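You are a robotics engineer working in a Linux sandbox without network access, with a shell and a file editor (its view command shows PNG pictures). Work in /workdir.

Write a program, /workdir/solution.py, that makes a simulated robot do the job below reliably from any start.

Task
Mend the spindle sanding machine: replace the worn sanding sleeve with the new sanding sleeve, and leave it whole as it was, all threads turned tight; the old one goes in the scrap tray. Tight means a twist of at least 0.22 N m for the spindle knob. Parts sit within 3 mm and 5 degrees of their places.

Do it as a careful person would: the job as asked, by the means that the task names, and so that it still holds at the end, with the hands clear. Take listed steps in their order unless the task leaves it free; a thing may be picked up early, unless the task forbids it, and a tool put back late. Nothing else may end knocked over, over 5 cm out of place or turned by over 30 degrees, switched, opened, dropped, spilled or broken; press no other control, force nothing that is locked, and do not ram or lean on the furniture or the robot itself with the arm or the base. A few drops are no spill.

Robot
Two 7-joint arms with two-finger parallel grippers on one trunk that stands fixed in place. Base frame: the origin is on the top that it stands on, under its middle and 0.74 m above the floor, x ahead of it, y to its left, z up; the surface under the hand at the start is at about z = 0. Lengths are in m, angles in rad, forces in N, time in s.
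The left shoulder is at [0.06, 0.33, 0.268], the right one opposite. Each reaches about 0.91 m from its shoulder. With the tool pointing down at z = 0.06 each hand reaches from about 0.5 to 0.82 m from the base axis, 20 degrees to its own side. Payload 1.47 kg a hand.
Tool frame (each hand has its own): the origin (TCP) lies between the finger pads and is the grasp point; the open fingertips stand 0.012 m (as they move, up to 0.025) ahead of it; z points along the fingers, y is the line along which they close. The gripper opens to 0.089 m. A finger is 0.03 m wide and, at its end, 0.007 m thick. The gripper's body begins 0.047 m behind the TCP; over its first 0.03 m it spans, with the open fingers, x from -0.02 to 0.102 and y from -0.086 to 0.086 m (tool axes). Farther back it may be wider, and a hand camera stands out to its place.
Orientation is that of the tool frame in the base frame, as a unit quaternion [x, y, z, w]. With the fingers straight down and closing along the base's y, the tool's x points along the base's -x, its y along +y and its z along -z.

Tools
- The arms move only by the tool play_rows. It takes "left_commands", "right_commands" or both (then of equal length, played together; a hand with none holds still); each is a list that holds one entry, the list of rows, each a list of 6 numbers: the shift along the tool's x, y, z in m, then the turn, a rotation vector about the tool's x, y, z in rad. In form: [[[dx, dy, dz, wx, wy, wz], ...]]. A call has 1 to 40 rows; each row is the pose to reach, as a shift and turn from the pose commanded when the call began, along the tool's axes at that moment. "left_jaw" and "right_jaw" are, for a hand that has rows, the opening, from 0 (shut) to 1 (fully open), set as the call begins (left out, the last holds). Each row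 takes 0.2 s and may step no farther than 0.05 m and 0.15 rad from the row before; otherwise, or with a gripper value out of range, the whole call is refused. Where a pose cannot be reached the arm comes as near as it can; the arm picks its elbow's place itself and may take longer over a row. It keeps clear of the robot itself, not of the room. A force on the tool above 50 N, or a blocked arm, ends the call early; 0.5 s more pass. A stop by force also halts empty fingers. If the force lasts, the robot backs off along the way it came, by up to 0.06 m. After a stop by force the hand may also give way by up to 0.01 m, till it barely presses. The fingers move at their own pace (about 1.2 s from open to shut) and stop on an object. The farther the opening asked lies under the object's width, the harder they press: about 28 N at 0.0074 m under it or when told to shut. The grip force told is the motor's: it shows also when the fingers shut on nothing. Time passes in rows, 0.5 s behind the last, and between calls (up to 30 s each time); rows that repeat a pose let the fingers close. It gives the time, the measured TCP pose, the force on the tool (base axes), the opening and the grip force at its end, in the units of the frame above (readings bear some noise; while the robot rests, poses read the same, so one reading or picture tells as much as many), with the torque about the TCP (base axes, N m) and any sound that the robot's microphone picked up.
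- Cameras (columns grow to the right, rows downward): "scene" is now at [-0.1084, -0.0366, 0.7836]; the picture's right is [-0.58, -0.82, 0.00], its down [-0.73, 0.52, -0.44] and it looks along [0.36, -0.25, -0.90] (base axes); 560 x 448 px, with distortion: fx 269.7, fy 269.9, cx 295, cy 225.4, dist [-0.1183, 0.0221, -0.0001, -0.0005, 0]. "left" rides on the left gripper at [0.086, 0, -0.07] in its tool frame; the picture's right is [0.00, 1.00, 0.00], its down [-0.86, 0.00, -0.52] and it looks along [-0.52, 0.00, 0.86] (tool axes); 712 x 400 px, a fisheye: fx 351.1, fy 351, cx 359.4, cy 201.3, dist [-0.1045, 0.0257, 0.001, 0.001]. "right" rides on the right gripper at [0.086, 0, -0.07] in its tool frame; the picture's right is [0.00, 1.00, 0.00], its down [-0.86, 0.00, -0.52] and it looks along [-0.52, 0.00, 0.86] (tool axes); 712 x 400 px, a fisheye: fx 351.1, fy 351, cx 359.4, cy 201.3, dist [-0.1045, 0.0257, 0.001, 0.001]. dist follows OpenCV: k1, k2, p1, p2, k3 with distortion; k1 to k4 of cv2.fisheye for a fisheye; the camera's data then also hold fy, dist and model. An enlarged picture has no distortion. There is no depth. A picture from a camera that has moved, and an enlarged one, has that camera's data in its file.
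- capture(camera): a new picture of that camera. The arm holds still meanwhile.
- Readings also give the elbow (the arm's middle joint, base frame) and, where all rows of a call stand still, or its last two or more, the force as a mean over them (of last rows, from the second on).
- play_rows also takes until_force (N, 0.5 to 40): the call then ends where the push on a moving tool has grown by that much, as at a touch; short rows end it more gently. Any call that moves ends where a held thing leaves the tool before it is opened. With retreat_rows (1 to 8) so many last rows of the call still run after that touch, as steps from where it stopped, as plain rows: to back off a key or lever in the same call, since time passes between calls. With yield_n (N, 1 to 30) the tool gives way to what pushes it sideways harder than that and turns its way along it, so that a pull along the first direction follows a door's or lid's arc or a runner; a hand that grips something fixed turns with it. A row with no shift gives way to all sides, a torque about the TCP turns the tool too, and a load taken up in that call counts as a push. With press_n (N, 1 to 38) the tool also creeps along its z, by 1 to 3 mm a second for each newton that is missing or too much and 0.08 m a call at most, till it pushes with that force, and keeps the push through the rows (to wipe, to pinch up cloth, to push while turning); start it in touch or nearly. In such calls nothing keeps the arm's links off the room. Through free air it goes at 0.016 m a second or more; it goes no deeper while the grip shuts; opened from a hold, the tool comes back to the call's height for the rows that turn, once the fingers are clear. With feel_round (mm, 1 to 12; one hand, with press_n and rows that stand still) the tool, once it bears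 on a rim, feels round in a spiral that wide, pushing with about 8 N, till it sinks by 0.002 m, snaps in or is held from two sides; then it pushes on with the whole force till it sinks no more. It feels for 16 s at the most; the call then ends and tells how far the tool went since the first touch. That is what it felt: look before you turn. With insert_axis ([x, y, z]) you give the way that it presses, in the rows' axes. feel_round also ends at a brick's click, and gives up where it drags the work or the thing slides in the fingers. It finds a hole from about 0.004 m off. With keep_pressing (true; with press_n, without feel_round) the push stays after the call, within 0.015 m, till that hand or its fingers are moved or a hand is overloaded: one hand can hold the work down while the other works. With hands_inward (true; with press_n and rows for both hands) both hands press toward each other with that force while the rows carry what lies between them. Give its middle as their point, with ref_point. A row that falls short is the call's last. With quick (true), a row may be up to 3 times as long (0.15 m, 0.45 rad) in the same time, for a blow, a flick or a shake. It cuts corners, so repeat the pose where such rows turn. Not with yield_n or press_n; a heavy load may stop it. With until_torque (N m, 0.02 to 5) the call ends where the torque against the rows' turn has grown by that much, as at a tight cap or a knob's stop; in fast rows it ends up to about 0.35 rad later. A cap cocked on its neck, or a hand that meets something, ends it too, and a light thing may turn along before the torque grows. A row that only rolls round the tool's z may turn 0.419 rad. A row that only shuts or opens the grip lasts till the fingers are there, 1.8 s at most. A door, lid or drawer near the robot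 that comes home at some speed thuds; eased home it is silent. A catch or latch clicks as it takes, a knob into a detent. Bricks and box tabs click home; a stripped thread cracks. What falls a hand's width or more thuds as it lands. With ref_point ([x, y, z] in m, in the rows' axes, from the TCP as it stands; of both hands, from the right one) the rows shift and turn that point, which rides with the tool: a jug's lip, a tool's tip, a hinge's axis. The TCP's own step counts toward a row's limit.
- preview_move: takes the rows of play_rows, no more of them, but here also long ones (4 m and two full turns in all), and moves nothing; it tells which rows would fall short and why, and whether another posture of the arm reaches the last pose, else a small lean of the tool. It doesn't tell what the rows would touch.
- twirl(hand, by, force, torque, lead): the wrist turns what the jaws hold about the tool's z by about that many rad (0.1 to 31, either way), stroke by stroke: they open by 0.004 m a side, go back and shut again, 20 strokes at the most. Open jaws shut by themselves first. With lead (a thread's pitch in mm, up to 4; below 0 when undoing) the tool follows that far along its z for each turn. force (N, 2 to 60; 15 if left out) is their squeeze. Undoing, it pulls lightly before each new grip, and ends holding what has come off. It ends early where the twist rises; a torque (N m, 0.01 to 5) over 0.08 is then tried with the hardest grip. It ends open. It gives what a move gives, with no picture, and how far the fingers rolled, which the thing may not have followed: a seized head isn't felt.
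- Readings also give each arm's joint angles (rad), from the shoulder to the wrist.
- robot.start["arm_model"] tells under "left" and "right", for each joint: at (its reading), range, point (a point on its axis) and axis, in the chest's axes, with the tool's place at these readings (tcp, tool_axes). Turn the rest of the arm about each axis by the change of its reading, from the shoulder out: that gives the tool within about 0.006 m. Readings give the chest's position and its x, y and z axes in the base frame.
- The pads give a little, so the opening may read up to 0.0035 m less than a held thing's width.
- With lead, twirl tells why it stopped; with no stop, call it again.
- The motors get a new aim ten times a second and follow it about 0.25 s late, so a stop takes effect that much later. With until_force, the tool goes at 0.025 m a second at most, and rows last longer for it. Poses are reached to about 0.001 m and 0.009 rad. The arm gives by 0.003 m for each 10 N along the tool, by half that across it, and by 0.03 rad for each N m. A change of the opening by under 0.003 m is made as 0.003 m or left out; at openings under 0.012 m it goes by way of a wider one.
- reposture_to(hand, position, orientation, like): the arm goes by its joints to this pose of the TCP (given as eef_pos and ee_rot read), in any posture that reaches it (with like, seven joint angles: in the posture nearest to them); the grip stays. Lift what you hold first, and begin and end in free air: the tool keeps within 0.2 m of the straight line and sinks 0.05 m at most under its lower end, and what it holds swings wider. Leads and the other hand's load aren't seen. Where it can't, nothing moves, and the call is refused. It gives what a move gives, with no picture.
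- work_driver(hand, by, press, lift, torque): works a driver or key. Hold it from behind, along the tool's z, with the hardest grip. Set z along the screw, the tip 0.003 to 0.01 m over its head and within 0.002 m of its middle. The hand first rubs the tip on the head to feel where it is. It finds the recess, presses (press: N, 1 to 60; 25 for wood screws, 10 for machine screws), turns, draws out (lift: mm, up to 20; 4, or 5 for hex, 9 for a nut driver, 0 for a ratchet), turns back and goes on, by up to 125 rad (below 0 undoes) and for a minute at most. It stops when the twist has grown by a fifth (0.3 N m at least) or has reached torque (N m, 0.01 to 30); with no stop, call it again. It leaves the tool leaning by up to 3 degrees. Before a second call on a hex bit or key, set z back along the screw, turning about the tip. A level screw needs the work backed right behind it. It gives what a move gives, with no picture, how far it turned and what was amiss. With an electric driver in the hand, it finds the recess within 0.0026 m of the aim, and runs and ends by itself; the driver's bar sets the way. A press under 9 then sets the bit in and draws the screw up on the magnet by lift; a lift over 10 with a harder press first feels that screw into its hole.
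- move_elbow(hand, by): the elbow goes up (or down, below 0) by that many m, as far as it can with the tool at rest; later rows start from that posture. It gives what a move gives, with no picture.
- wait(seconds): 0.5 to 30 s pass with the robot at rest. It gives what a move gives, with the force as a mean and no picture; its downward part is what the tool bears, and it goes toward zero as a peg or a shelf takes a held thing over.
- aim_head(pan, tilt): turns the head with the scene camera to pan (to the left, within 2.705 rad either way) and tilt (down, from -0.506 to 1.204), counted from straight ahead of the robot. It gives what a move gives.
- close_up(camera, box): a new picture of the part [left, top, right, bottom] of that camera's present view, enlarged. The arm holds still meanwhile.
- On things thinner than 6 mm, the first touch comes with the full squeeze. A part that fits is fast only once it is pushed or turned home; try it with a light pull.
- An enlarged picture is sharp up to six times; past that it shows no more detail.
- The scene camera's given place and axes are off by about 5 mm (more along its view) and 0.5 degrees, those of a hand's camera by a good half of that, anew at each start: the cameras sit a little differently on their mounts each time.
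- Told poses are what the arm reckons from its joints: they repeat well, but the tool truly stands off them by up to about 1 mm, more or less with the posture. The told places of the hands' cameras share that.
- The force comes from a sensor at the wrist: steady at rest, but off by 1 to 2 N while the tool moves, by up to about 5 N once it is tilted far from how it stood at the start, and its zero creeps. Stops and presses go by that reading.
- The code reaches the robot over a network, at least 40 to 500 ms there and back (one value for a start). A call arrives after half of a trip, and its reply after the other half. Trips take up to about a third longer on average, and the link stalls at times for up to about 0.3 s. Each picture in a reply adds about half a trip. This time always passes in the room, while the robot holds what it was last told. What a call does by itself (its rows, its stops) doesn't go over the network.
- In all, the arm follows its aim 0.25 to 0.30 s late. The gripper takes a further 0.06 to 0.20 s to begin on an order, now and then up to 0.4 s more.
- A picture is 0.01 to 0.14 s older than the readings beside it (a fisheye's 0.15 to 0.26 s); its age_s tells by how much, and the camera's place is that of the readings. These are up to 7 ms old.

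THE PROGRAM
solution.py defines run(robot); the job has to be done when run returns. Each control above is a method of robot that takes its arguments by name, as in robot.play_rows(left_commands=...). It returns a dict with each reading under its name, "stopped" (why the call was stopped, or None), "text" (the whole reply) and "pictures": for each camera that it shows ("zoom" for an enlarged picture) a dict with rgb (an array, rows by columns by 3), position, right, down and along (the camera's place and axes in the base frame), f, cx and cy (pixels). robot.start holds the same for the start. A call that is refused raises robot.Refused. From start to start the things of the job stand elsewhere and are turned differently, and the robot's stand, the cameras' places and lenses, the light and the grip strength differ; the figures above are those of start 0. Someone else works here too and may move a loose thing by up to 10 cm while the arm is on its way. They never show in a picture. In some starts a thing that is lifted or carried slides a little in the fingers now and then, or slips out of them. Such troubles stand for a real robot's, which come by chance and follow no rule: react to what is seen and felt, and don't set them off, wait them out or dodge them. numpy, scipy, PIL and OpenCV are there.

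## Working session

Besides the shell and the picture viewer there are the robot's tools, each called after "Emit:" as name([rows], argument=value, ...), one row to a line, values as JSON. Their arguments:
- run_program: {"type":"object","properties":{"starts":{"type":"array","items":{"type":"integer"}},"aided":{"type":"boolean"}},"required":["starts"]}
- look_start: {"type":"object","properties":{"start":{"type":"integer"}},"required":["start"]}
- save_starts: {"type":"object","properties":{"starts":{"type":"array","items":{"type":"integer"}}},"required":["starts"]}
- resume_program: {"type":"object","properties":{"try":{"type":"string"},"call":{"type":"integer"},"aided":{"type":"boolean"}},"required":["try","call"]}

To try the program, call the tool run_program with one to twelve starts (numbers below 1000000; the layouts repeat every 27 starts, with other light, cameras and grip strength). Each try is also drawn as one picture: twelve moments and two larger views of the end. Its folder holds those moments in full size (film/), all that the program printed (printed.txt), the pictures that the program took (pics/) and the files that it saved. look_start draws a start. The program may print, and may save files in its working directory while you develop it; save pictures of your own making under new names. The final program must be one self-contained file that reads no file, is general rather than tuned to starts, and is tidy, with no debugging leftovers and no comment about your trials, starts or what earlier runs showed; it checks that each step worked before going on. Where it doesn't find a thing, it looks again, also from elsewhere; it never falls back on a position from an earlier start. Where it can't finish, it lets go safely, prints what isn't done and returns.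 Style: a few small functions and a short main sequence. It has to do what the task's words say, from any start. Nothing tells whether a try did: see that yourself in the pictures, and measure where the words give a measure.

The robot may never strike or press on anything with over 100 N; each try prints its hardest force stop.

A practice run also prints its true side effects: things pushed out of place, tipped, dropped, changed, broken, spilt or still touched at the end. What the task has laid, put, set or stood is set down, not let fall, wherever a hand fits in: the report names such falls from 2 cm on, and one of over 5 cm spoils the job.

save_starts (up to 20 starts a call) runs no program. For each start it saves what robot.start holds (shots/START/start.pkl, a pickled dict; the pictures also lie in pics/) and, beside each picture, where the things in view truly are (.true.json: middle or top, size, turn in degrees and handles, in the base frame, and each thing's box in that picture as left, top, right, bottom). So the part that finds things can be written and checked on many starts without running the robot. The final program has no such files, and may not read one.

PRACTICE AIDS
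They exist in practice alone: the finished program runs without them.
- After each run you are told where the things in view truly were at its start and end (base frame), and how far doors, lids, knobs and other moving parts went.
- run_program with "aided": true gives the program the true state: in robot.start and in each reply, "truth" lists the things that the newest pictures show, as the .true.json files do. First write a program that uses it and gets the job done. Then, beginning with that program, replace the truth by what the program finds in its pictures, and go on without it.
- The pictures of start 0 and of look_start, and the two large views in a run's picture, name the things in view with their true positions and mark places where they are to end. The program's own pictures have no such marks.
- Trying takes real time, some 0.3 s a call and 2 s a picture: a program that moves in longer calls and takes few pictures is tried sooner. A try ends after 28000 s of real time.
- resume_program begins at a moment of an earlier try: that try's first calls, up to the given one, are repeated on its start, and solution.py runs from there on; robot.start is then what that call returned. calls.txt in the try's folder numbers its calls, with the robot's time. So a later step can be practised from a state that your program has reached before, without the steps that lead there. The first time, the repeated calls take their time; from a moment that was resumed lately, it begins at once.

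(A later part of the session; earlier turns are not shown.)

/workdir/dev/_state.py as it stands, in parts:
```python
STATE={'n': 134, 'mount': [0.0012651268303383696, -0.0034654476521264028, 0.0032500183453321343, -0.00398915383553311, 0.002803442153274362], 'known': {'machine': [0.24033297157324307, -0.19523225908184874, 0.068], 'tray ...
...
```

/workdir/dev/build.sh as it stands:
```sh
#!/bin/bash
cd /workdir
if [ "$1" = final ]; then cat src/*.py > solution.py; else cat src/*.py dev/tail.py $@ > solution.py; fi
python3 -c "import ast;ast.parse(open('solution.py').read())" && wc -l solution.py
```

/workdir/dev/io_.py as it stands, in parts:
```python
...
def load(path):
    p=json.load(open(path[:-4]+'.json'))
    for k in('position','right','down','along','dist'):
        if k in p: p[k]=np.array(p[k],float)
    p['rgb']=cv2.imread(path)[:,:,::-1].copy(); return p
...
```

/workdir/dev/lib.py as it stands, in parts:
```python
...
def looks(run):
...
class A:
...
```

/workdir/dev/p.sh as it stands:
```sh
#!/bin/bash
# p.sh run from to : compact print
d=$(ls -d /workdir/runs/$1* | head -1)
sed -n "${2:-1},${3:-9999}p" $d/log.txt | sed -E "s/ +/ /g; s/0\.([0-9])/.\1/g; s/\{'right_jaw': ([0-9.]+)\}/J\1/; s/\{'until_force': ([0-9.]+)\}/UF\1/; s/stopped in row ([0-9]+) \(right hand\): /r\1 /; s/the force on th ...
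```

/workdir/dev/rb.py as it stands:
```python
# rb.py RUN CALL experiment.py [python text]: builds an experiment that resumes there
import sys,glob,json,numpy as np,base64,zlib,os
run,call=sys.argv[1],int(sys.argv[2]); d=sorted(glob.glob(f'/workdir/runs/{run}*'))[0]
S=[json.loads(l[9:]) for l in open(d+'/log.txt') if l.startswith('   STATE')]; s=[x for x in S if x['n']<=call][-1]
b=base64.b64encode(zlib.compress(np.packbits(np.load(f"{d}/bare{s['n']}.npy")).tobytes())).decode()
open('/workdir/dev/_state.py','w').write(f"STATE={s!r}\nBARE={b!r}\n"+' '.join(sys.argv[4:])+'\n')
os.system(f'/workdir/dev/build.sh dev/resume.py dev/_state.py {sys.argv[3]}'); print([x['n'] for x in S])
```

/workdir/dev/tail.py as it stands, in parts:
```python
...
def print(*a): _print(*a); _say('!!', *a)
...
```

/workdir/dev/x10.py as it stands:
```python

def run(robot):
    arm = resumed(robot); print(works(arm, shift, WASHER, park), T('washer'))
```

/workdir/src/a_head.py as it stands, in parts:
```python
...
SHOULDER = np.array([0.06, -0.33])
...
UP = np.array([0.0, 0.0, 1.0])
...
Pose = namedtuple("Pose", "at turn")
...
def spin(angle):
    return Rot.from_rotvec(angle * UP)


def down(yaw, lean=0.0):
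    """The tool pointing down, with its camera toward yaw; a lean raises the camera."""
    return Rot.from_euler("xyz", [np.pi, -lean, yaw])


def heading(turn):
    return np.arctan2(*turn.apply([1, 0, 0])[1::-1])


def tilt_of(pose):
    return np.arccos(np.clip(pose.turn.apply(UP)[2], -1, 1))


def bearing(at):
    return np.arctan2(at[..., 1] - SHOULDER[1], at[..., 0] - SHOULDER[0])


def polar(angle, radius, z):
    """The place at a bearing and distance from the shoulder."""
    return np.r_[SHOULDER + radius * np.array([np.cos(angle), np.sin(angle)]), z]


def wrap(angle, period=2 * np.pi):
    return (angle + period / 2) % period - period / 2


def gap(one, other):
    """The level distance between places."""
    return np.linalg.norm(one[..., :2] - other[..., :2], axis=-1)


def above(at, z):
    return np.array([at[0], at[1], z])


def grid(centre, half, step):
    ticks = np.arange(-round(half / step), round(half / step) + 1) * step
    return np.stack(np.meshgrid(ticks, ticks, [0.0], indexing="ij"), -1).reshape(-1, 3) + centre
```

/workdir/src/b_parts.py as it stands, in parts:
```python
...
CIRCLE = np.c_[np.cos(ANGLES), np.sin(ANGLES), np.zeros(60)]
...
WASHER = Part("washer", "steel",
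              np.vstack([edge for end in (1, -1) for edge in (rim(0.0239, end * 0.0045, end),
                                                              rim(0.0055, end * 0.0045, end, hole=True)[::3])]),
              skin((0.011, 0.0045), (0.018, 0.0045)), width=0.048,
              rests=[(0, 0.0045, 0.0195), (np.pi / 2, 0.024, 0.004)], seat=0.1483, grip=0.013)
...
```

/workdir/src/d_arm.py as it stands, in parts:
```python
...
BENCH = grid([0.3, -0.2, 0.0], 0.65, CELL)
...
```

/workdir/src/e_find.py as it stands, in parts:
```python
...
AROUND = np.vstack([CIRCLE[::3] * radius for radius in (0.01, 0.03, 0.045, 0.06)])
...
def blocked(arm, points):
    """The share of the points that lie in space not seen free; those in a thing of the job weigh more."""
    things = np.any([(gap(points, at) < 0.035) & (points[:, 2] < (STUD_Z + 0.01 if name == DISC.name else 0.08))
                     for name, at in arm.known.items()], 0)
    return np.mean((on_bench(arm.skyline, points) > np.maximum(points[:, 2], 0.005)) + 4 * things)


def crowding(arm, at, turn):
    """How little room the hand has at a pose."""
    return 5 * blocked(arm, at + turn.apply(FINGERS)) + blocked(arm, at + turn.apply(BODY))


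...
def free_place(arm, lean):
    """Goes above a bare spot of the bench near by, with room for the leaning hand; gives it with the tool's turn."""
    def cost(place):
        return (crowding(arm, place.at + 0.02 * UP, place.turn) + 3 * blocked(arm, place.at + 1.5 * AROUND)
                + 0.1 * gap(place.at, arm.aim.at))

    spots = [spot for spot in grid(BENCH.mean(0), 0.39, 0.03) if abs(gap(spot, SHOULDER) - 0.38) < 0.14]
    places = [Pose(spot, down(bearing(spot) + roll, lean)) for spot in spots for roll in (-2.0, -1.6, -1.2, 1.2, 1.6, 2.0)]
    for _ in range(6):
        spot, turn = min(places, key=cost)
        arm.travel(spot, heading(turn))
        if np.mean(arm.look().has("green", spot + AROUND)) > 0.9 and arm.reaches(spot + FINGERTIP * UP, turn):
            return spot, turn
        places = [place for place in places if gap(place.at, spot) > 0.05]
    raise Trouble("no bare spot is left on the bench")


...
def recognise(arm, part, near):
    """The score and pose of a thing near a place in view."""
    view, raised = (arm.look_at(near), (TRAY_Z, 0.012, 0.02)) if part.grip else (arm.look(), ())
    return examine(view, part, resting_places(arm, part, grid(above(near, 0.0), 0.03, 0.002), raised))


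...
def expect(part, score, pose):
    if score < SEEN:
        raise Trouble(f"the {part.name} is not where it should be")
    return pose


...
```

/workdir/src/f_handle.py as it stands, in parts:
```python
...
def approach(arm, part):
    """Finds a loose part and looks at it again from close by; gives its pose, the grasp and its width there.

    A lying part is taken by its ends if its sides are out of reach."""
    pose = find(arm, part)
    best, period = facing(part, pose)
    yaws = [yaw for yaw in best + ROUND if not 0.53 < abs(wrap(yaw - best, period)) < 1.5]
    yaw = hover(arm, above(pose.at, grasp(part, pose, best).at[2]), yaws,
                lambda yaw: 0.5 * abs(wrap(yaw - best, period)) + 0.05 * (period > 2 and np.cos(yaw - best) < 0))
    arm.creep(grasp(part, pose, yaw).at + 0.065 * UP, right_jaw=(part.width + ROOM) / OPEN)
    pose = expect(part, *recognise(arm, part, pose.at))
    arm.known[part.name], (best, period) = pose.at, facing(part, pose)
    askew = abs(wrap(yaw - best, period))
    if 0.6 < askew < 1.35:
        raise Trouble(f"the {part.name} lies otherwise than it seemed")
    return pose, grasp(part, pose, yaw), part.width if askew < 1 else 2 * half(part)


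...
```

View /workdir/dev/v.png

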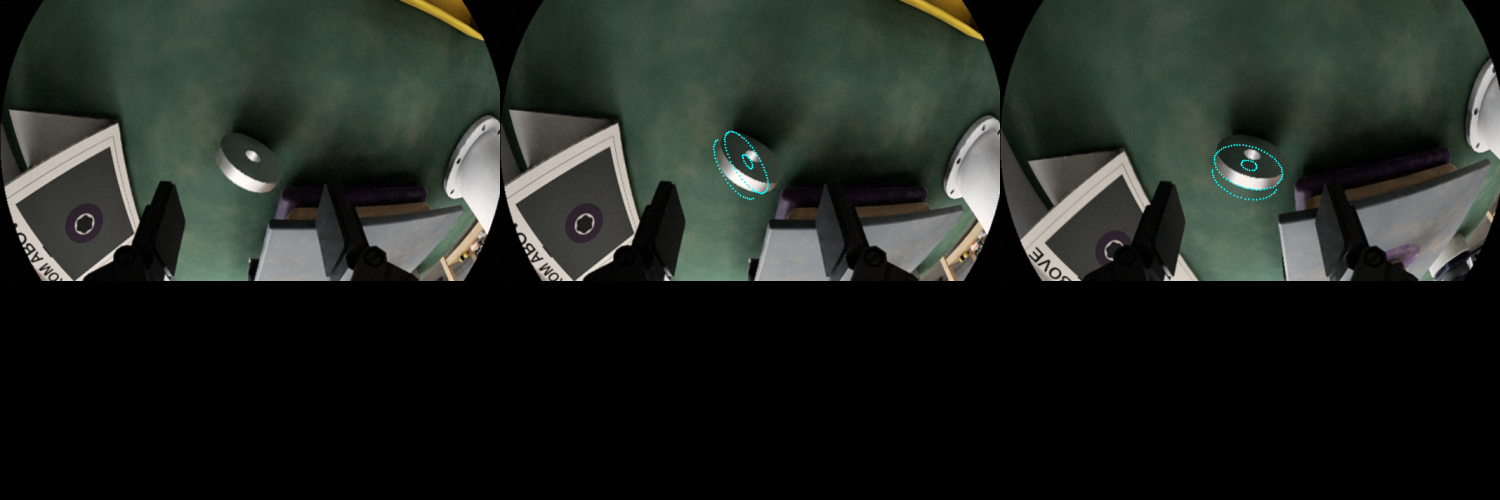

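```bash
cd /workdir && python3 - <<'E'
def sub(f,a,b):
    s=open('src/'+f).read(); assert s.count(a)==1,(f,a,s.count(a)); open('src/'+f,'w').write(s.replace(a,b))
sub('f_handle.py','''    pose = expect(part, *recognise(arm, part, pose.at))
    arm.known[part.name], (best''','''    if part is not WASHER or tilt_of(pose) < 0.1:  # On its edge, it only mirrors the bench from there.
        pose = expect(part, *recognise(arm, part, pose.at))
    arm.known[part.name], (best''')
E
python3 dev/rb.py 055_start10 134 dev/x10.py
```

```text
1079 solution.py
[25, 119, 134, 192, 248, 300, 354]
```

Emit:
resume_program(try="055_start10", call=134, aided=true)

```text
start 10: the program ran to its end; ended at 422 s after 59 calls; force stops 0; side effects: none; picture: runs/057_start10/film.png
truly, at the start (base frame, m): new sanding sleeve middle [0.19, 0.168, 0.038], turned 139.0 degrees; drum washer middle [0.24, -0.195, 0.149], turned -90.0 degrees; spindle knob middle [0.24, -0.195, 0.166], turned -90.0 degrees; worn sanding sleeve middle [0.24, -0.195, 0.106], turned -90.0 degrees; sleeve tray top [0.225, -0.525, 0.004], turned -88.0 degrees; sander leaflet middle [0.568, -0.135, 0.133], turned -93.0 degrees; spindle sanding machine middle [0.241, -0.195, 0.085], turned -90.0 degrees
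truly, at the end (base frame, m): new sanding sleeve middle [0.19, 0.168, 0.038], turned 139.0 degrees; drum washer middle [0.511, -0.469, 0.005], turned 36.0 degrees; spindle knob middle [0.24, 0.04, 0.013], turned -58.0 degrees; worn sanding sleeve middle [0.24, -0.195, 0.106], turned -90.0 degrees; sleeve tray top [0.225, -0.525, 0.004], turned -88.0 degrees; scrap tray middle [0.225, -0.525, 0.015], turned -88.0 degrees; sander leaflet middle [0.594, -0.093, 0.133], turned -87.0 degrees
Mishap: the fingers missed the washer.
True {'name': 'drum washer', 'centre': [0.511, -0.469, 0.005], 'size': [0.048, 0.048, 0.009], 'yaw': 36.0, 'tilt': 0, 'foot_top_z': [0.0, 0.009]}
```

```bash
cd /workdir && W=175 dev/p.sh 057 5 90 | grep -v "STATE\|close_up\|preview" | sed -E 's/ T=[-.0-9]+//; s/new \[.19, .168, .038\]\/0//; s/spin\[.*//'; python3 - <<'E'
import json
for l in json.load(open('/workdir/runs/057_start10/looks.json')):
    print(l['n'],[t['centre'] for t in l['truth'] if 'leaflet' in t['name']],end='; ')
E
```

```text
== pick_up washer t=273.9
 #3 play14 t=278.2 p=[ .354 -.3603 .2994] yaw=-.102 z=[0. .004] F=[.3, .5, -.1] w=.0752 q=[.1, -.6, -.1] e=.54 
 #4 capture  drum[.354, -.327, .024]/90 
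 * examine washer .72 [ .3534 -.3279 .024 ] tilt=90 hd=2.71 (.2s)
 #7 play12 t=283.1 p=[ .3533 -.328 .3005] yaw=-1.479 z=[-.003 -0. ] F=[.1, .4, .1] w=.0752 q=[-.3, -.7, .2] e=.53 
 #8 play40 {'until_force': 8, 'right_jaw': .79} t=292.4 p=[ .3547 -.338 .0929] yaw=-1.476 z=[-.006 -0. ] F=[.5, .3, .0] w=.0703 q=[-.3, -.4, .3] e=.56 
 #9 play5 UF8 t=294.3 p=[ .354 -.3386 .0725] yaw=-1.476 z=[-.006 -0. ] F=[.2, .6, .1] w=.0703 q=[-.3, -.3, .3] e=.56 
 #10 play2 J.79 t=295.6 p=[ .354 -.3384 .0726] yaw=-1.476 z=[ .002 -.004] F=[.4, .5, .0] w=.0703 q=[-.3, -.3, .3] e=.56 
 #11 play10 UF8 t=298.5 p=[ .3546 -.3378 .0276] yaw=-1.476 z=[ .002 -.004] F=[.3, .2, .0] w=.0703 q=[-.3, -.1, .3] e=.56 
 #12 play1 J.0 t=30.6 p=[ .3546 -.3379 .0276] yaw=-1.476 z=[ .004 -.004] F=[.3, .3, -.1] w=.0087 q=[-.3, -.1, .3] e=.56 
!! Mishap: the fingers missed the washer.
== let_go t=30.6
 #13 play1 J.84 t=302.6 p=[ .3546 -.3379 .0276] yaw=-1.476 z=[ .004 -.004] F=[.1, .3, -.2] w=.0752 q=[-.3, -.1, .3] e=.57 
 #14 play8 t=305.1 p=[ .3546 -.3388 .3003] yaw=-1.476 z=[ 0. -.003] F=[.2, .4, -.1] w=.0752 q=[-.3, -.7, .2] e=.53 
== fetch washer t=305.1
== pick_up washer t=305.1
 #15 play2 t=306.4 p=[ .3536 -.3283 .2999] yaw=-1.596 z=[-.001 -.001] F=[.4, .4, .0] w=.0752 q=[-.3, -.7, .3] e=.53 
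 #16 capture  drum[.353, -.321, .024]/90 
 * examine washer .80 [ .3529 -.32 .024 ] tilt=90 hd=1.66 (.4s)
 #19 play12 t=312.0 p=[ .3535 -.3203 .3 ] yaw=-.174 z=[ .002 -0. ] F=[.4, .6, .0] w=.0752 q=[-.0, -.6, .0] e=.53 
 #20 play40 {'until_force': 8, 'right_jaw': .79} t=321.2 p=[ .3626 -.3215 .093 ] yaw=-.174 z=[ .002 -0. ] F=[.4, .3, -.2] w=.0703 q=[-.0, -.3, .0] e=.56 
 #21 play6 UF8 t=323.4 p=[ .3628 -.3219 .0726] yaw=-.174 z=[ .002 -.002] F=[.1, .3, -.2] w=.0703 q=[-.0, -.3, .0] e=.57 
 #22 play2 J.79 t=324.7 p=[ .3629 -.3219 .0728] yaw=-.174 z=[ .002 -0. ] F=[.3, .4, .1] w=.0703 q=[-.0, -.3, .0] e=.57 
 #23 play10 UF8 t=327.6 p=[ .3626 -.3216 .0283] yaw=-.174 z=[ .002 -0. ] F=[.1, .5, .0] w=.0703 q=[-.0, -.1, .0] e=.56 
 #24 play1 J.0 t=329.8 p=[ .3628 -.3219 .0283] yaw=-.174 z=[-.006 .003] F=[.0, .5, .2] w=.0467 q=[-.0, -.1, .0] e=.56 
== stand_up washer t=329.8
 #25 play7 t=332.6 p=[ .3632 -.3224 .2605] yaw=-.174 z=[-.002 .002] F=[.3, .3, -.7] w=.0467 q=[-.0, -.6, .0] e=.54 
 #26 play20 t=337.6 p=[ .3899 -.5309 .2597] yaw=-2.543 z=[-.003 .003] F=[.3, .4, -.4] w=.0467 q=[-.1, -.3, .1] e=.56 
 #27 capture HELD [-10. .3 -8.3]/90  drum[.398, -.525, .255]/90 
 #29 play11 t=341.7 p=[ .3907 -.5297 .2598] yaw=-2.551 z=[-.786 -.53 ] F=[.2, .3, -.5] w=.0467 q=[.2, .4, .3] e=.52 
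 #30 play40 UF8 t=351.4 p=[ .3899 -.5299 .0421] yaw=-2.552 z=[-.786 -.53 ] F=[.4, .1, -.6] w=.0467 q=[.2, .8, .3] e=.43 
 #31 play17 UF4 t=354.4 p=[ .3897 -.53 .0262] yaw=-2.546 z=[-.785 -.531] F=[.2, .5, -.7] w=.0467 q=[.2, .9, .2] e=.42 STOP r11 force
 #32 play1 J.77 t=356.0 p=[ .3897 -.53 .0262] yaw=-2.546 z=[-.785 -.531] F=[.6, .3, .0] w=.0684 q=[.2, .9, .2] e=.42 
 #33 play5 t=358.0 p=[ .4449 -.4923 .0481] yaw=-2.552 z=[-.786 -.53 ] F=[.4, .3, -.3] w=.0684 q=[.2, .9, .2] e=.40 
== pick_up washer t=358.0
 #34 play11 t=361.1 p=[ .4453 -.4923 .3003] yaw=-2.543 z=[-.003 -.005] F=[.2, .6, .1] w=.0684 q=[-.3, -.2, .2] e=.56 
 #35 play17 t=365.3 p=[ .3904 -.5294 .3001] yaw=-.549 z=[ .002 -.001] F=[.2, .5, -.6] w=.0684 q=[.0, -.3, -.0] e=.56 
 #36 capture  drum[.39, -.529, .005]/0 
 * examine washer .89 [ .389 -.5285 .0045] tilt=0 hd=.00 (.9s)
 #39 play2 t=369.0 p=[ .3895 -.5289 .3001] yaw=-.522 z=[ .002 -.001] F=[.5, .3, -.3] w=.0684 q=[.0, -.3, -.0] e=.56 
 #40 play40 {'until_force': 8, 'right_jaw': .79} t=378.6 p=[ .3885 -.5282 .0887] yaw=-.522 z=[ .002 -.001] F=[.0, .4, -.1] w=.0684 q=[.0, -.0, -.0] e=.56 
 #41 capture  drum[.39, -.529, .005]/0 
 * examine washer .90 [ .3894 -.5289 .0045] tilt=0 hd=.01 (.9s)
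 #43 play5 UF8 t=382.6 p=[ .3892 -.5285 .0691] yaw=-.522 z=[ .002 -.001] F=[.3, .4, -.5] w=.0684 q=[.0, .0, -.0] e=.56 
 #44 play2 J.79 t=383.9 p=[ .3893 -.5286 .0692] yaw=-.522 z=[ .002 -.001] F=[.1, .5, -.1] w=.0684 q=[.0, .0, -.0] e=.56 
 #45 play11 UF8 t=387.0 p=[ .3888 -.5284 .0241] yaw=-.518 z=[-.004 .001] F=[.2, .3, -.4] w=.0684 q=[.0, .2, -.0] e=.55 
 #46 play1 J.0 t=389.3 p=[ .3888 -.5284 .0243] yaw=-.518 z=[-.004 .001] F=[.0, .5, .0] w=.0471 q=[.0, .1, -.0] e=.55 
== park washer t=389.3
 #47 play7 t=392.2 p=[ .3895 -.5289 .2598] yaw=-.518 z=[-.004 .001] F=[.0, .4, -1.1] w=.0471 q=[.1, -.3, -.1] e=.56 
 #48 play15 t=396.0 p=[ .5105 -.4698 .2595] yaw=1.294 z=[-0. -.003] F=[.0, .3, -.9] w=.0471 q=[.1, -.0, -.1] e=.56 
 #49 capture HELD [1. .3 6.5]/0  drum[.511, -.469, .24]/0 
 #51 play2 t=398.3 p=[ .5103 -.4699 .2594] yaw=1.304 z=[-0. -.003] F=[.1, .2, -.7] w=.0471 q=[.1, -.0, -.1] e=.56 
 #52 play40 UF8 t=408.0 p=[ .5099 -.4695 .0421] yaw=1.301 z=[-.001 .004] F=[.2, .6, -.8] w=.0471 q=[-.0, .3, .0] e=.53 
 #53 play17 UF4 t=411.5 p=[ .5102 -.4696 .0243] yaw=1.301 z=[-.001 .002] F=[-.2, .4, -.1] w=.0471 q=[-.0, .4, .0] e=.52 STOP r12 force
 #54 play1 J.78 t=413.0 p=[ .5103 -.4696 .0242] yaw=1.301 z=[-.001 .002] F=[.2, .4, -.3] w=.0695 q=[-.0, .4, .0] e=.52 
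 #55 play5 t=414.9 p=[ .51 -.4697 .0945] yaw=1.301 z=[-.001 .002] F=[.2, .0, -.7] w=.0695 q=[-.0, .2, .0] e=.54 
 #56 play7 t=417.1 p=[ .5094 -.4696 .3004] yaw=1.301 z=[0. .003] F=[-.1, .3, -.6] w=.0695 q=[-.0, -.0, .0] e=.56 
 #57 play14 t=42.8 p=[ .5099 -.4695 .2992] yaw=-.303 z=[-.003 -.004] F=[.3, .3, -.6] w=.0695 q=[-.0, -.0, .0] e=.56 
 #58 capture  drum[.511, -.469, .005]/0 
 * examine washer .90 [ .5103 -.469 .0045] tilt=0 hd=-.01 (.8s)
!! True {'name': 'drum washer', 'centre': [.511, -.469, .005], 'size': [.048, .048, .009], 'yaw': 36.0, 'tilt': 0, 'foot_top_z': [.0, .009]}
2 [[0.568, -0.135, 0.133]]; 4 [[0.568, -0.135, 0.133]]; 5 [[0.568, -0.135, 0.133]]; 16 [[0.568, -0.135, 0.133]]; 17 [[0.568, -0.135, 0.133]]; 27 []; 36 []; 37 []; 41 []; 42 []; 49 [[0.594, -0.093, 0.133]]; 58 [[0.594, -0.093, 0.133]]; 59 [[0.594, -0.093, 0.133]]; 
```

View /workdir/runs/057_start10/film.png

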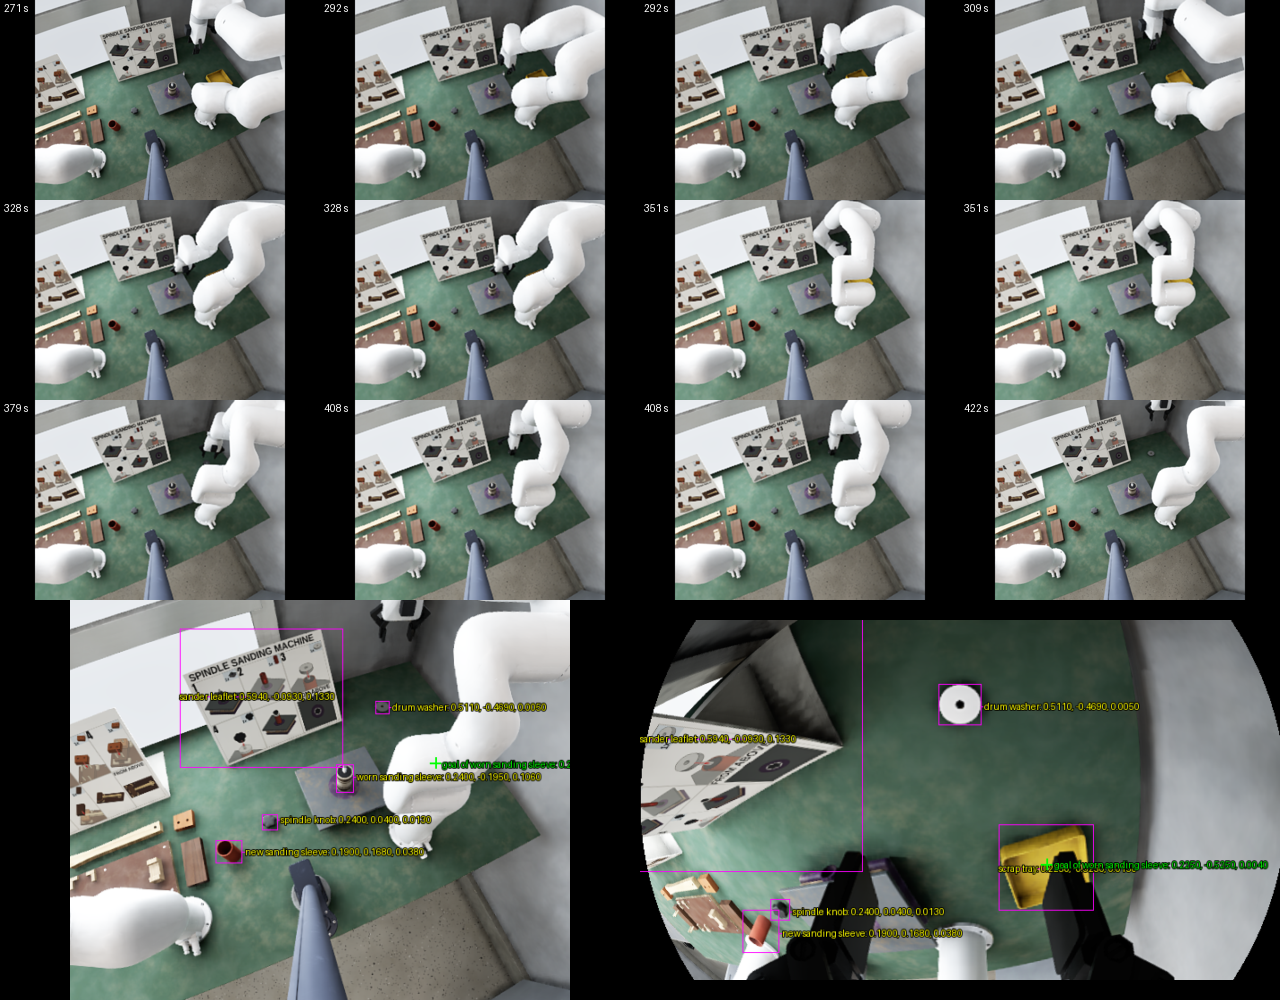

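```bash
cd /workdir && cat > dev/t43.py <<'E'
exec(open('dev/lib.py').read())
rng=np.random.default_rng(0); res={0:[],1:[]}
def forearm(place):
    wrist = place.at - place.turn.apply(0.32 * UP)
    return (np.linspace(wrist, above(SHOULDER, 0.45), 12)[:7, None] + 0.08 * CIRCLE[::6]).reshape(-1, 3)
for d in sorted(glob.glob('runs/05[45]*'))[int(sys.argv[1])::2]:
    st=[json.loads(l[9:]) for l in open(d+'/log.txt') if l.startswith('   STATE')]
    leaf=[t for l in json.load(open(d+'/looks.json')) for t in l['truth'] if t['name']=='sander leaflet'][0]
    for s in (st[1],st[-1]):
        arm=A(); arm.solid=np.load(f"{d}/bare{s['n']}.npy"); arm.skyline=np.float32(np.maximum(0.02*arm.solid[0],0.07*np.cumprod(arm.solid[1:],0).sum(0)))
        arm.known={k:np.array(v) for k,v in s['known'].items() if k!='knob'}; here=polar(rng.uniform(-1.3,1.3),.35,.26)
        spots = [spot for spot in grid(BENCH.mean(0), 0.39, 0.03) if abs(gap(spot, SHOULDER) - 0.38) < 0.14]
        places = [Pose(spot, down(bearing(spot) + roll, 1.25)) for spot in spots for roll in (-2.0, -1.6, -1.2, 1.2, 1.6, 2.0)]
        out=[]
        for k,w in enumerate((0,1)):
            cost=lambda place:(crowding(arm, place.at + .02 * UP, place.turn) + 3 * blocked(arm, place.at + 1.5 * AROUND)+ 0.1 * gap(place.at, here)+(w and w*blocked(arm,forearm(place))))
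            p=min(places,key=cost); back=-np.array([np.cos(heading(p.turn)),np.sin(heading(p.turn)),0])
            line=lambda a,b:p.at+np.linspace(a,b,20)[:,None]*back
            box=lambda pts,c,h:np.min(np.max(np.abs(pts-c)[:,:2]-h,1))
            tray=box(line(.05,.17),arm.known['tray'],.065)-.045; mach=box(line(.05,.33),arm.known['machine'],[.1,.115])-.045; new=gap(line(.05,.33),arm.known['new sleeve']).min()-.022-.045
            W=p.at+.3*back; pts=np.vstack([line(0,.35),np.linspace(W,above(SHOULDER,0),20)[:10]]); lf=box(spin(-np.radians(leaf['yaw'])).apply(pts-leaf['centre']),0,np.array(leaf['size'][:2])/2)-.06
            wall=.69-line(0,.35)[:,0].max()-.05
            res[k].append(min(tray,mach,new,lf,wall)); out.append(f"{p.at[:2].round(2)} roll={wrap(heading(p.turn)-bearing(p.at)):.1f} c={cost(p):.2f} T{tray:.2f} M{mach:.2f} N{new:.2f} L{lf:.2f} W{wall:.2f}")
        print(d[5:],*out,sep=' | ',flush=True)
print({k:np.mean(np.array(v)<0) for k,v in res.items()},leaf)
E
(python3 dev/t43.py 0 > /tmp/a0 & python3 dev/t43.py 1 > /tmp/a1; wait); cat /tmp/a0 /tmp/a1 | sed 's/0\././g'
```

```text
054_start0 | [.33 .1 ] roll=2.0 c=.13 T.49 M.11 N.12 L-.11 W-.04 | [.33 .07] roll=-1.2 c=.28 T.49 M.12 N-.02 L.02 W.31
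054_start0 | [.3  .01] roll=-1.6 c=.05 T.45 M.07 N.17 L.02 W.34 | [.15 .04] roll=2.0 c=.06 T.46 M.08 N.18 L-.04 W.15
054_start13 | [ .39 -.53] roll=-1.2 c=.09 T.06 M.03 N.27 L-.04 W.19 | [ .39 -.53] roll=-1.2 c=.19 T.06 M.03 N.27 L-.04 W.19
054_start13 | [ .39 -.59] roll=-1.2 c=.04 T.07 M.06 N.19 L-.08 W.15 | [.27 .01] roll=-1.6 c=.07 T.45 M.07 N.17 L.11 W.37
054_start21 | [.33 .1 ] roll=-1.2 c=.10 T.52 M.14 N.03 L.02 W.31 | [.06 .13] roll=1.6 c=.18 T.55 M.17 N.04 L.01 W.23
054_start21 | [.3 .1] roll=-1.2 c=.01 T.52 M.13 N.23 L.05 W.34 | [.15 .1 ] roll=2.0 c=.01 T.52 M.14 N.23 L-.03 W.15
054_start23 | [.33 .1 ] roll=-1.2 c=.13 T.52 M.14 N.04 L.08 W.31 | [.33 .07] roll=-1.2 c=.20 T.50 M.12 N.01 L.07 W.31
054_start23 | [.36 .01] roll=-2.0 c=.01 T.47 M.09 N.08 L.03 W.28 | [.36 .04] roll=-2.0 c=.03 T.50 M.12 N.09 L.03 W.28
054_start25 | [.36 .07] roll=-1.2 c=.04 T.50 M.12 N.10 L.10 W.28 | [.18 .07] roll=2.0 c=.10 T.49 M.11 N.06 L.03 W.11
054_start25 | [.15 .01] roll=2.0 c=.01 T.43 M.05 N.16 L.01 W.15 | [.15 .01] roll=2.0 c=.01 T.43 M.05 N.16 L.01 W.15
054_start6 | [.33 .07] roll=-1.2 c=.04 T.50 M.12 N.03 L.09 W.31 | [.33 .07] roll=-1.2 c=.10 T.50 M.12 N.03 L.09 W.31
054_start6 | [ .39 -.53] roll=-2.0 c=.11 T.10 M.11 N.47 L-.04 W-.04 | [.09 .13] roll=1.6 c=.12 T.54 M.15 N.06 L-.02 W.20
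055_start10 | [.15 .04] roll=1.6 c=.03 T.42 M.02 N.07 L-.08 W.15 | [.15 .01] roll=2.0 c=.11 T.43 M.05 N.08 L-.07 W.15
055_start10 | [ .39 -.53] roll=-2.0 c=.06 T.10 M.11 N.62 L-.06 W-.04 | [.15 .01] roll=2.0 c=.07 T.43 M.05 N.08 L-.07 W.15
055_start14 | [ .24 -.08] roll=-2.0 c=.02 T.48 M.10 N.09 L.18 W.40 | [.09 .13] roll=1.2 c=.13 T.57 M.13 N-.01 L.02 W.23
055_start14 | [ .24 -.08] roll=-2.0 c=.06 T.48 M.10 N.09 L.18 W.40 | [ .09 -.59] roll=-1.2 c=.14 T-.02 M-.02 N.30 L-.01 W.24
055_start2 | [.33 .07] roll=-1.2 c=.01 T.50 M.12 N.05 L.03 W.31 | [.12 .1 ] roll=2.0 c=.14 T.53 M.15 N.06 L.01 W.18
055_start2 | [.33 .01] roll=-1.6 c=.03 T.46 M.08 N.17 L.04 W.31 | [.12 .07] roll=2.0 c=.05 T.50 M.12 N.24 L-.01 W.18
055_start23 | [ .39 -.53] roll=-2.0 c=.07 T.10 M.11 N.50 L-.06 W-.04 | [.33 .07] roll=-1.2 c=.23 T.50 M.12 N.01 L.07 W.31
055_start23 | [.36 .01] roll=-1.2 c=.04 T.44 M.06 N.17 L.03 W.28 | [.15 .07] roll=2.0 c=.05 T.50 M.12 N.21 L-.03 W.15
055_start26 | [ .39 -.56] roll=-1.6 c=.09 T.08 M.09 N.50 L-.08 W.04 | [ .39 -.53] roll=-1.2 c=.22 T.06 M.03 N.34 L-.07 W.19
055_start26 | [ .39 -.53] roll=-2.0 c=.06 T.10 M.11 N.29 L-.02 W-.04 | [.12 .07] roll=2.0 c=.07 T.50 M.12 N.22 L-.04 W.18
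055_start6 | [.33 .07] roll=-1.2 c=.05 T.50 M.12 N.03 L.09 W.31 | [.33 .07] roll=-1.2 c=.12 T.50 M.12 N.03 L.09 W.31
055_start6 | [.36 .01] roll=-1.2 c=.02 T.45 M.06 N.16 L.05 W.28 | [.15 .01] roll=2.0 c=.03 T.44 M.05 N.15 L-.08 W.15
{0: np.float64(.375), 1: np.float64(.5833333333333334)} {'name': 'sander leaflet', 'centre': [.556, -.128, .133], 'size': [.42, .193, .265], 'yaw': -95.0, 'tilt': 0, 'foot_top_z': [.0, .265]}
054_start10 | [.15 .04] roll=1.6 c=.05 T.42 M.02 N.07 L-.08 W.15 | [.15 .01] roll=2.0 c=.09 T.43 M.05 N.08 L-.07 W.15
054_start10 | [ .39 -.56] roll=-2.0 c=.04 T.10 M.13 N.66 L-.02 W-.05 | [.15 .01] roll=2.0 c=.06 T.43 M.05 N.08 L-.07 W.15
054_start14 | [ .24 -.08] roll=-2.0 c=.07 T.48 M.10 N.09 L.18 W.40 | [ .09 -.59] roll=-1.2 c=.13 T-.02 M-.02 N.30 L-.01 W.24
054_start14 | [ .45 -.59] roll=-2.0 c=.05 T.11 M.09 N.42 L-.07 W-.11 | [ .09 -.59] roll=-1.2 c=.08 T-.02 M-.02 N.30 L-.01 W.24
054_start22 | [.15 .07] roll=1.6 c=.02 T.45 M.05 N.05 L-.05 W.15 | [.18 .04] roll=2.0 c=.02 T.46 M.08 N.05 L-.02 W.11
054_start22 | [.27 .01] roll=-1.6 c=.01 T.45 M.07 N.17 L.13 W.37 | [.27 .01] roll=-1.6 c=.01 T.45 M.07 N.17 L.13 W.37
054_start24 | [.06 .13] roll=1.6 c=.06 T.55 M.17 N.06 L.06 W.23 | [.06 .13] roll=1.6 c=.06 T.55 M.17 N.06 L.06 W.23
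054_start24 | [.39 .07] roll=-1.6 c=.02 T.52 M.14 N.08 L.02 W.25 | [.39 .07] roll=-1.6 c=.04 T.52 M.14 N.08 L.02 W.25
054_start5 | [.3  .07] roll=2.0 c=.07 T.47 M.09 N.11 L-.09 W-.01 | [.42 .04] roll=-1.2 c=.14 T.47 M.09 N.04 L.03 W.22
054_start5 | [.21 .04] roll=2.0 c=.01 T.46 M.08 N.17 L-.05 W.08 | [.18 .04] roll=2.0 c=.01 T.46 M.08 N.17 L-.03 W.11
054_start7 | [.3  .04] roll=-1.2 c=.05 T.46 M.08 N.04 L.07 W.34 | [.06 .13] roll=1.2 c=.08 T.48 M.04 N.03 L-.02 W.25
054_start7 | [ .39 -.56] roll=-1.6 c=.07 T.09 M.09 N.27 L-.07 W.04 | [.27 .01] roll=-1.6 c=.08 T.45 M.08 N.17 L.09 W.37
055_start13 | [.33 .1 ] roll=-1.2 c=.12 T.52 M.14 N.03 L.04 W.31 | [.09 .13] roll=1.6 c=.18 T.54 M.15 N.03 L-.02 W.20
055_start13 | [ .39 -.59] roll=-1.2 c=.04 T.07 M.06 N.19 L-.08 W.15 | [ .39 -.5 ] roll=-1.2 c=.05 T.07 M.02 N.11 L-.03 W.21
055_start17 | [.3  .04] roll=-1.2 c=.04 T.46 M.09 N.06 L.07 W.34 | [.06 .13] roll=1.2 c=.08 T.48 M.05 N.05 L-.02 W.25
055_start17 | [ .39 -.56] roll=-1.6 c=.04 T.08 M.09 N.27 L-.07 W.04 | [.09 .13] roll=1.2 c=.07 T.47 M.03 N.16 L-.04 W.23
055_start21 | [.33 .1 ] roll=-1.2 c=.10 T.52 M.14 N.03 L.02 W.31 | [.33 .1 ] roll=-1.2 c=.17 T.52 M.14 N.03 L.02 W.31
055_start21 | [.3  .01] roll=-1.6 c=.03 T.46 M.07 N.17 L.05 W.34 | [.18 .1 ] roll=2.0 c=.05 T.52 M.14 N.24 L-.04 W.11
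055_start24 | [.06 .13] roll=1.6 c=.08 T.55 M.17 N.06 L.06 W.23 | [.06 .13] roll=1.6 c=.08 T.55 M.17 N.06 L.06 W.23
055_start24 | [.36 .01] roll=-1.2 c=.04 T.44 M.06 N.17 L.04 W.28 | [.36 .01] roll=-1.2 c=.04 T.44 M.06 N.17 L.04 W.28
055_start5 | [.3  .07] roll=2.0 c=.09 T.47 M.09 N.11 L-.09 W-.01 | [.09 .13] roll=1.6 c=.11 T.54 M.15 N.04 L.01 W.20
055_start5 | [.27 .01] roll=-1.6 c=.06 T.45 M.07 N.17 L.04 W.37 | [.15 .04] roll=2.0 c=.07 T.46 M.08 N.18 L-.02 W.15
055_start8 | [.33 .07] roll=-1.2 c=.05 T.50 M.12 N.05 L.06 W.31 | [.33 .07] roll=-1.2 c=.12 T.50 M.12 N.05 L.06 W.31
055_start8 | [.27 .01] roll=-1.6 c=.02 T.45 M.07 N.17 L.11 W.37 | [.15 .07] roll=2.0 c=.04 T.50 M.12 N.21 L-.03 W.15
{0: np.float64(.4166666666666667), 1: np.float64(.5833333333333334)} {'name': 'sander leaflet', 'centre': [.512, -.144, .133], 'size': [.42, .193, .265], 'yaw': -99.0, 'tilt': 0, 'foot_top_z': [.0, .265]}
```

```bash
cd /workdir && sed -i 's/(w and w\*blocked(arm,forearm(place)))/w*max(place.at[0]-place.turn.apply(0.33*UP)[0]-0.36,0)/' dev/t43.py && (python3 dev/t43.py 0 > /tmp/a0 & python3 dev/t43.py 1 > /tmp/a1; wait); cat /tmp/a0 /tmp/a1 | sed 's/0\././g' | awk -F'|' '{print $1 $3}' | cut -c1-100
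```

```text
054_start0  [.33 .07] roll=-1.2 c=.21 T.49 M.12 N-.02 L.02 W.31
054_start0  [.3  .01] roll=-1.6 c=.05 T.45 M.07 N.17 L.02 W.34
054_start13  [ .45 -.44] roll=1.2 c=.17 T.01 M.13 N.49 L.04 W.19
054_start13  [ .39 -.38] roll=1.6 c=.06 T.03 M.07 N.21 L.04 W.25
054_start21  [.33 .1 ] roll=-1.2 c=.10 T.52 M.14 N.03 L.02 W.31
054_start21  [.3 .1] roll=-1.2 c=.01 T.52 M.13 N.23 L.05 W.34
054_start23  [.33 .1 ] roll=-1.2 c=.13 T.52 M.14 N.04 L.08 W.31
054_start23  [.36 .01] roll=-2.0 c=.01 T.47 M.09 N.08 L.03 W.28
054_start25  [.36 .07] roll=-1.2 c=.04 T.50 M.12 N.10 L.10 W.28
054_start25  [.33 .01] roll=-1.6 c=.01 T.46 M.08 N.17 L.13 W.31
054_start6  [.33 .07] roll=-1.2 c=.04 T.50 M.12 N.03 L.09 W.31
054_start6  [.06 .13] roll=1.6 c=.14 T.55 M.17 N.07 L.01 W.23
055_start10  [.27 .04] roll=-1.2 c=.06 T.46 M.08 N.05 L.15 W.37
055_start10  [.39 .01] roll=-2.0 c=.08 T.47 M.09 N.06 L.03 W.25
055_start14  [ .24 -.08] roll=-2.0 c=.02 T.48 M.10 N.09 L.18 W.40
055_start14  [ .24 -.08] roll=-2.0 c=.06 T.48 M.10 N.09 L.18 W.40
055_start2  [.33 .07] roll=-1.2 c=.01 T.50 M.12 N.05 L.03 W.31
055_start2  [.33 .01] roll=-1.6 c=.03 T.46 M.08 N.17 L.04 W.31
055_start23  [.33 .07] roll=-1.2 c=.16 T.50 M.12 N.01 L.07 W.31
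055_start23  [.36 .01] roll=-1.2 c=.04 T.44 M.06 N.17 L.03 W.28
055_start26  [ .45 -.41] roll=1.2 c=.10 T.02 M.10 N.56 L.04 W.19
055_start26  [.27 .01] roll=-1.6 c=.06 T.46 M.07 N.17 L.09 W.37
055_start6  [.33 .07] roll=-1.2 c=.05 T.50 M.12 N.03 L.09 W.31
055_start6  [.36 .01] roll=-1.2 c=.02 T.45 M.06 N.16 L.05 W.28
{0: np.float64(.375), 1: np.float64(.041666666666666664)} {'name': 'sander leaflet', 'centre': [.556
054_start10  [.18 .01] roll=-2.0 c=.06 T.46 M.08 N.05 L.24 W.46
054_start10  [.39 .01] roll=-2.0 c=.06 T.47 M.09 N.06 L.03 W.25
054_start14  [ .24 -.08] roll=-2.0 c=.07 T.48 M.10 N.09 L.18 W.40
054_start14  [ .54 -.53] roll=1.2 c=.05 T.04 M.11 N.45 L.06 W.10
054_start22  [.36 .01] roll=-1.2 c=.03 T.44 M.06 N.05 L.04 W.28
054_start22  [.27 .01] roll=-1.6 c=.01 T.45 M.07 N.17 L.13 W.37
054_start24  [.06 .13] roll=1.6 c=.07 T.55 M.17 N.06 L.06 W.23
054_start24  [.39 .07] roll=-1.6 c=.02 T.52 M.14 N.08 L.02 W.25
054_start5  [.33 .1 ] roll=-1.2 c=.10 T.52 M.14 N.04 L.10 W.31
054_start5  [.24 .04] roll=-1.6 c=.01 T.48 M.10 N.19 L.07 W.40
054_start7  [.3  .04] roll=-1.2 c=.05 T.46 M.08 N.04 L.07 W.34
054_start7  [.24 .01] roll=-1.6 c=.07 T.45 M.07 N.17 L.12 W.40
055_start13  [.33 .1 ] roll=-1.2 c=.12 T.52 M.14 N.03 L.04 W.31
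055_start13  [ .45 -.41] roll=1.2 c=.05 T.03 M.10 N.25 L.01 W.19
055_start17  [.3  .04] roll=-1.2 c=.04 T.46 M.09 N.06 L.07 W.34
055_start17  [.27 .01] roll=-1.6 c=.06 T.45 M.07 N.16 L.10 W.37
055_start21  [.33 .1 ] roll=-1.2 c=.10 T.52 M.14 N.03 L.02 W.31
055_start21  [.3  .01] roll=-1.6 c=.03 T.46 M.07 N.17 L.05 W.34
055_start24  [.06 .13] roll=1.6 c=.09 T.55 M.17 N.06 L.06 W.23
055_start24  [.36 .01] roll=-1.2 c=.04 T.44 M.06 N.17 L.04 W.28
055_start5  [.39 .07] roll=-1.2 c=.10 T.50 M.12 N.04 L.06 W.25
055_start5  [.27 .01] roll=-1.6 c=.06 T.45 M.07 N.17 L.04 W.37
055_start8  [.33 .07] roll=-1.2 c=.05 T.50 M.12 N.05 L.06 W.31
055_start8  [.27 .01] roll=-1.6 c=.02 T.45 M.07 N.17 L.11 W.37
{0: np.float64(.4166666666666667), 1: np.float64(.0)} {'name': 'sander leaflet', 'centre': [.512, -.
```

```bash
cd /workdir && python3 - <<'E'
def sub(f,a,b):
    s=open('src/'+f).read(); assert s.count(a)==1,(f,a,s.count(a)); open('src/'+f,'w').write(s.replace(a,b))
sub('e_find.py','''    """Goes above a bare spot of the bench near by, with room for the leaning hand; gives it with the tool's turn."""
    def cost(place):
        return (crowding(arm, place.at + 0.02 * UP, place.turn) + 3 * blocked(arm, place.at + 1.5 * AROUND)
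                + 0.1 * gap(place.at, arm.aim.at))
''','''    """Goes above a bare spot of the bench near by, with room for the leaning hand; gives it with the tool's turn.

    The wrist is kept away from the back of the bench, where tall things stand."""
    def cost(place):
        wrist = place.at - place.turn.apply(0.33 * UP)
        return (crowding(arm, place.at + 0.02 * UP, place.turn) + 3 * blocked(arm, place.at + 1.5 * AROUND)
                + 0.1 * gap(place.at, arm.aim.at) + max(wrist[0] - 0.36, 0))
''')
E
dev/build.sh final; awk 'length>120{print FILENAME":"FNR": "length": "$0}' src/*.py; python3 -m pyflakes solution.py 2>&1 | head; python3 - <<'E'
import re,ast
s=open('/workdir/solution.py').read(); t=ast.parse(s)
names=[n.name for n in ast.walk(t) if isinstance(n,(ast.FunctionDef,ast.ClassDef))]+[n.id for a in t.body if isinstance(a,ast.Assign) for n in ast.walk(a) if isinstance(n,ast.Name) and isinstance(n.ctx,ast.Store)]
print([n for n in set(names) if len(re.findall(r'\b'+n+r'\b',s))<2])
E
```

```text
999 solution.py
src/c_vision.py:21: 130:             "black": (val < max(140, 0.85 * np.median(val))) & (np.abs(greenness) < 2.5 + 0.04 * val) & (warmth < 3 + 0.12 * val),
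src/c_vision.py:71: 122:     pixels, normals, scale = view.across(places[which] + turn.apply(part.edges[edge, 0]), turn.apply(part.edges[edge, 1]))
src/c_vision.py:73: 123:     step, slope, drift = (view.contrast(pixels, reach * way) for way in (normals, 2 * normals, normals[:, ::-1] * [1, -1]))
src/c_vision.py:213: 121:                     score, pose = refine(view, part, pose, [0.003, 0.003, *leaning * np.array([0.002, 0.05, 0.05]), 0.1])
src/d_arm.py:156: 131:         return View(self.call("close_up", camera="right", box=box.astype(int).tolist())["pictures"]["zoom"], wide.tool, self.mount)
src/e_find.py:52: 123:     places = [Pose(spot, down(bearing(spot) + roll, lean)) for spot in spots for roll in (-2.0, -1.6, -1.2, 1.2, 1.6, 2.0)]
src/e_find.py:64: 125:     spots = spots[(np.abs(gap(spots, SHOULDER) - 0.42) < 0.3) & (np.abs(bearing(spots) - 0.2) < 2.1) & (spots[:, 0] < AHEAD)]
src/e_find.py:93: 122:             rows[:, 0] += 0.1 * (on_bench(arm.skyline, rows[:, 1:]) < 0.01) - 0.3 * gap(rows[:, 1:], arm.known[part.name])
src/f_handle.py:121: 125:     """Holds the part over the spindle; gives a function for the tool's pose that puts its middle on the axis at a height."""
src/h_main.py:6: 121:     arm.call("play_rows", left_commands=[rows_of(left, straight(left, Pose(np.array([0.24, 0.25, 0.64]), down(np.pi))))])
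python3.13: No module named pyflakes
['run']
```

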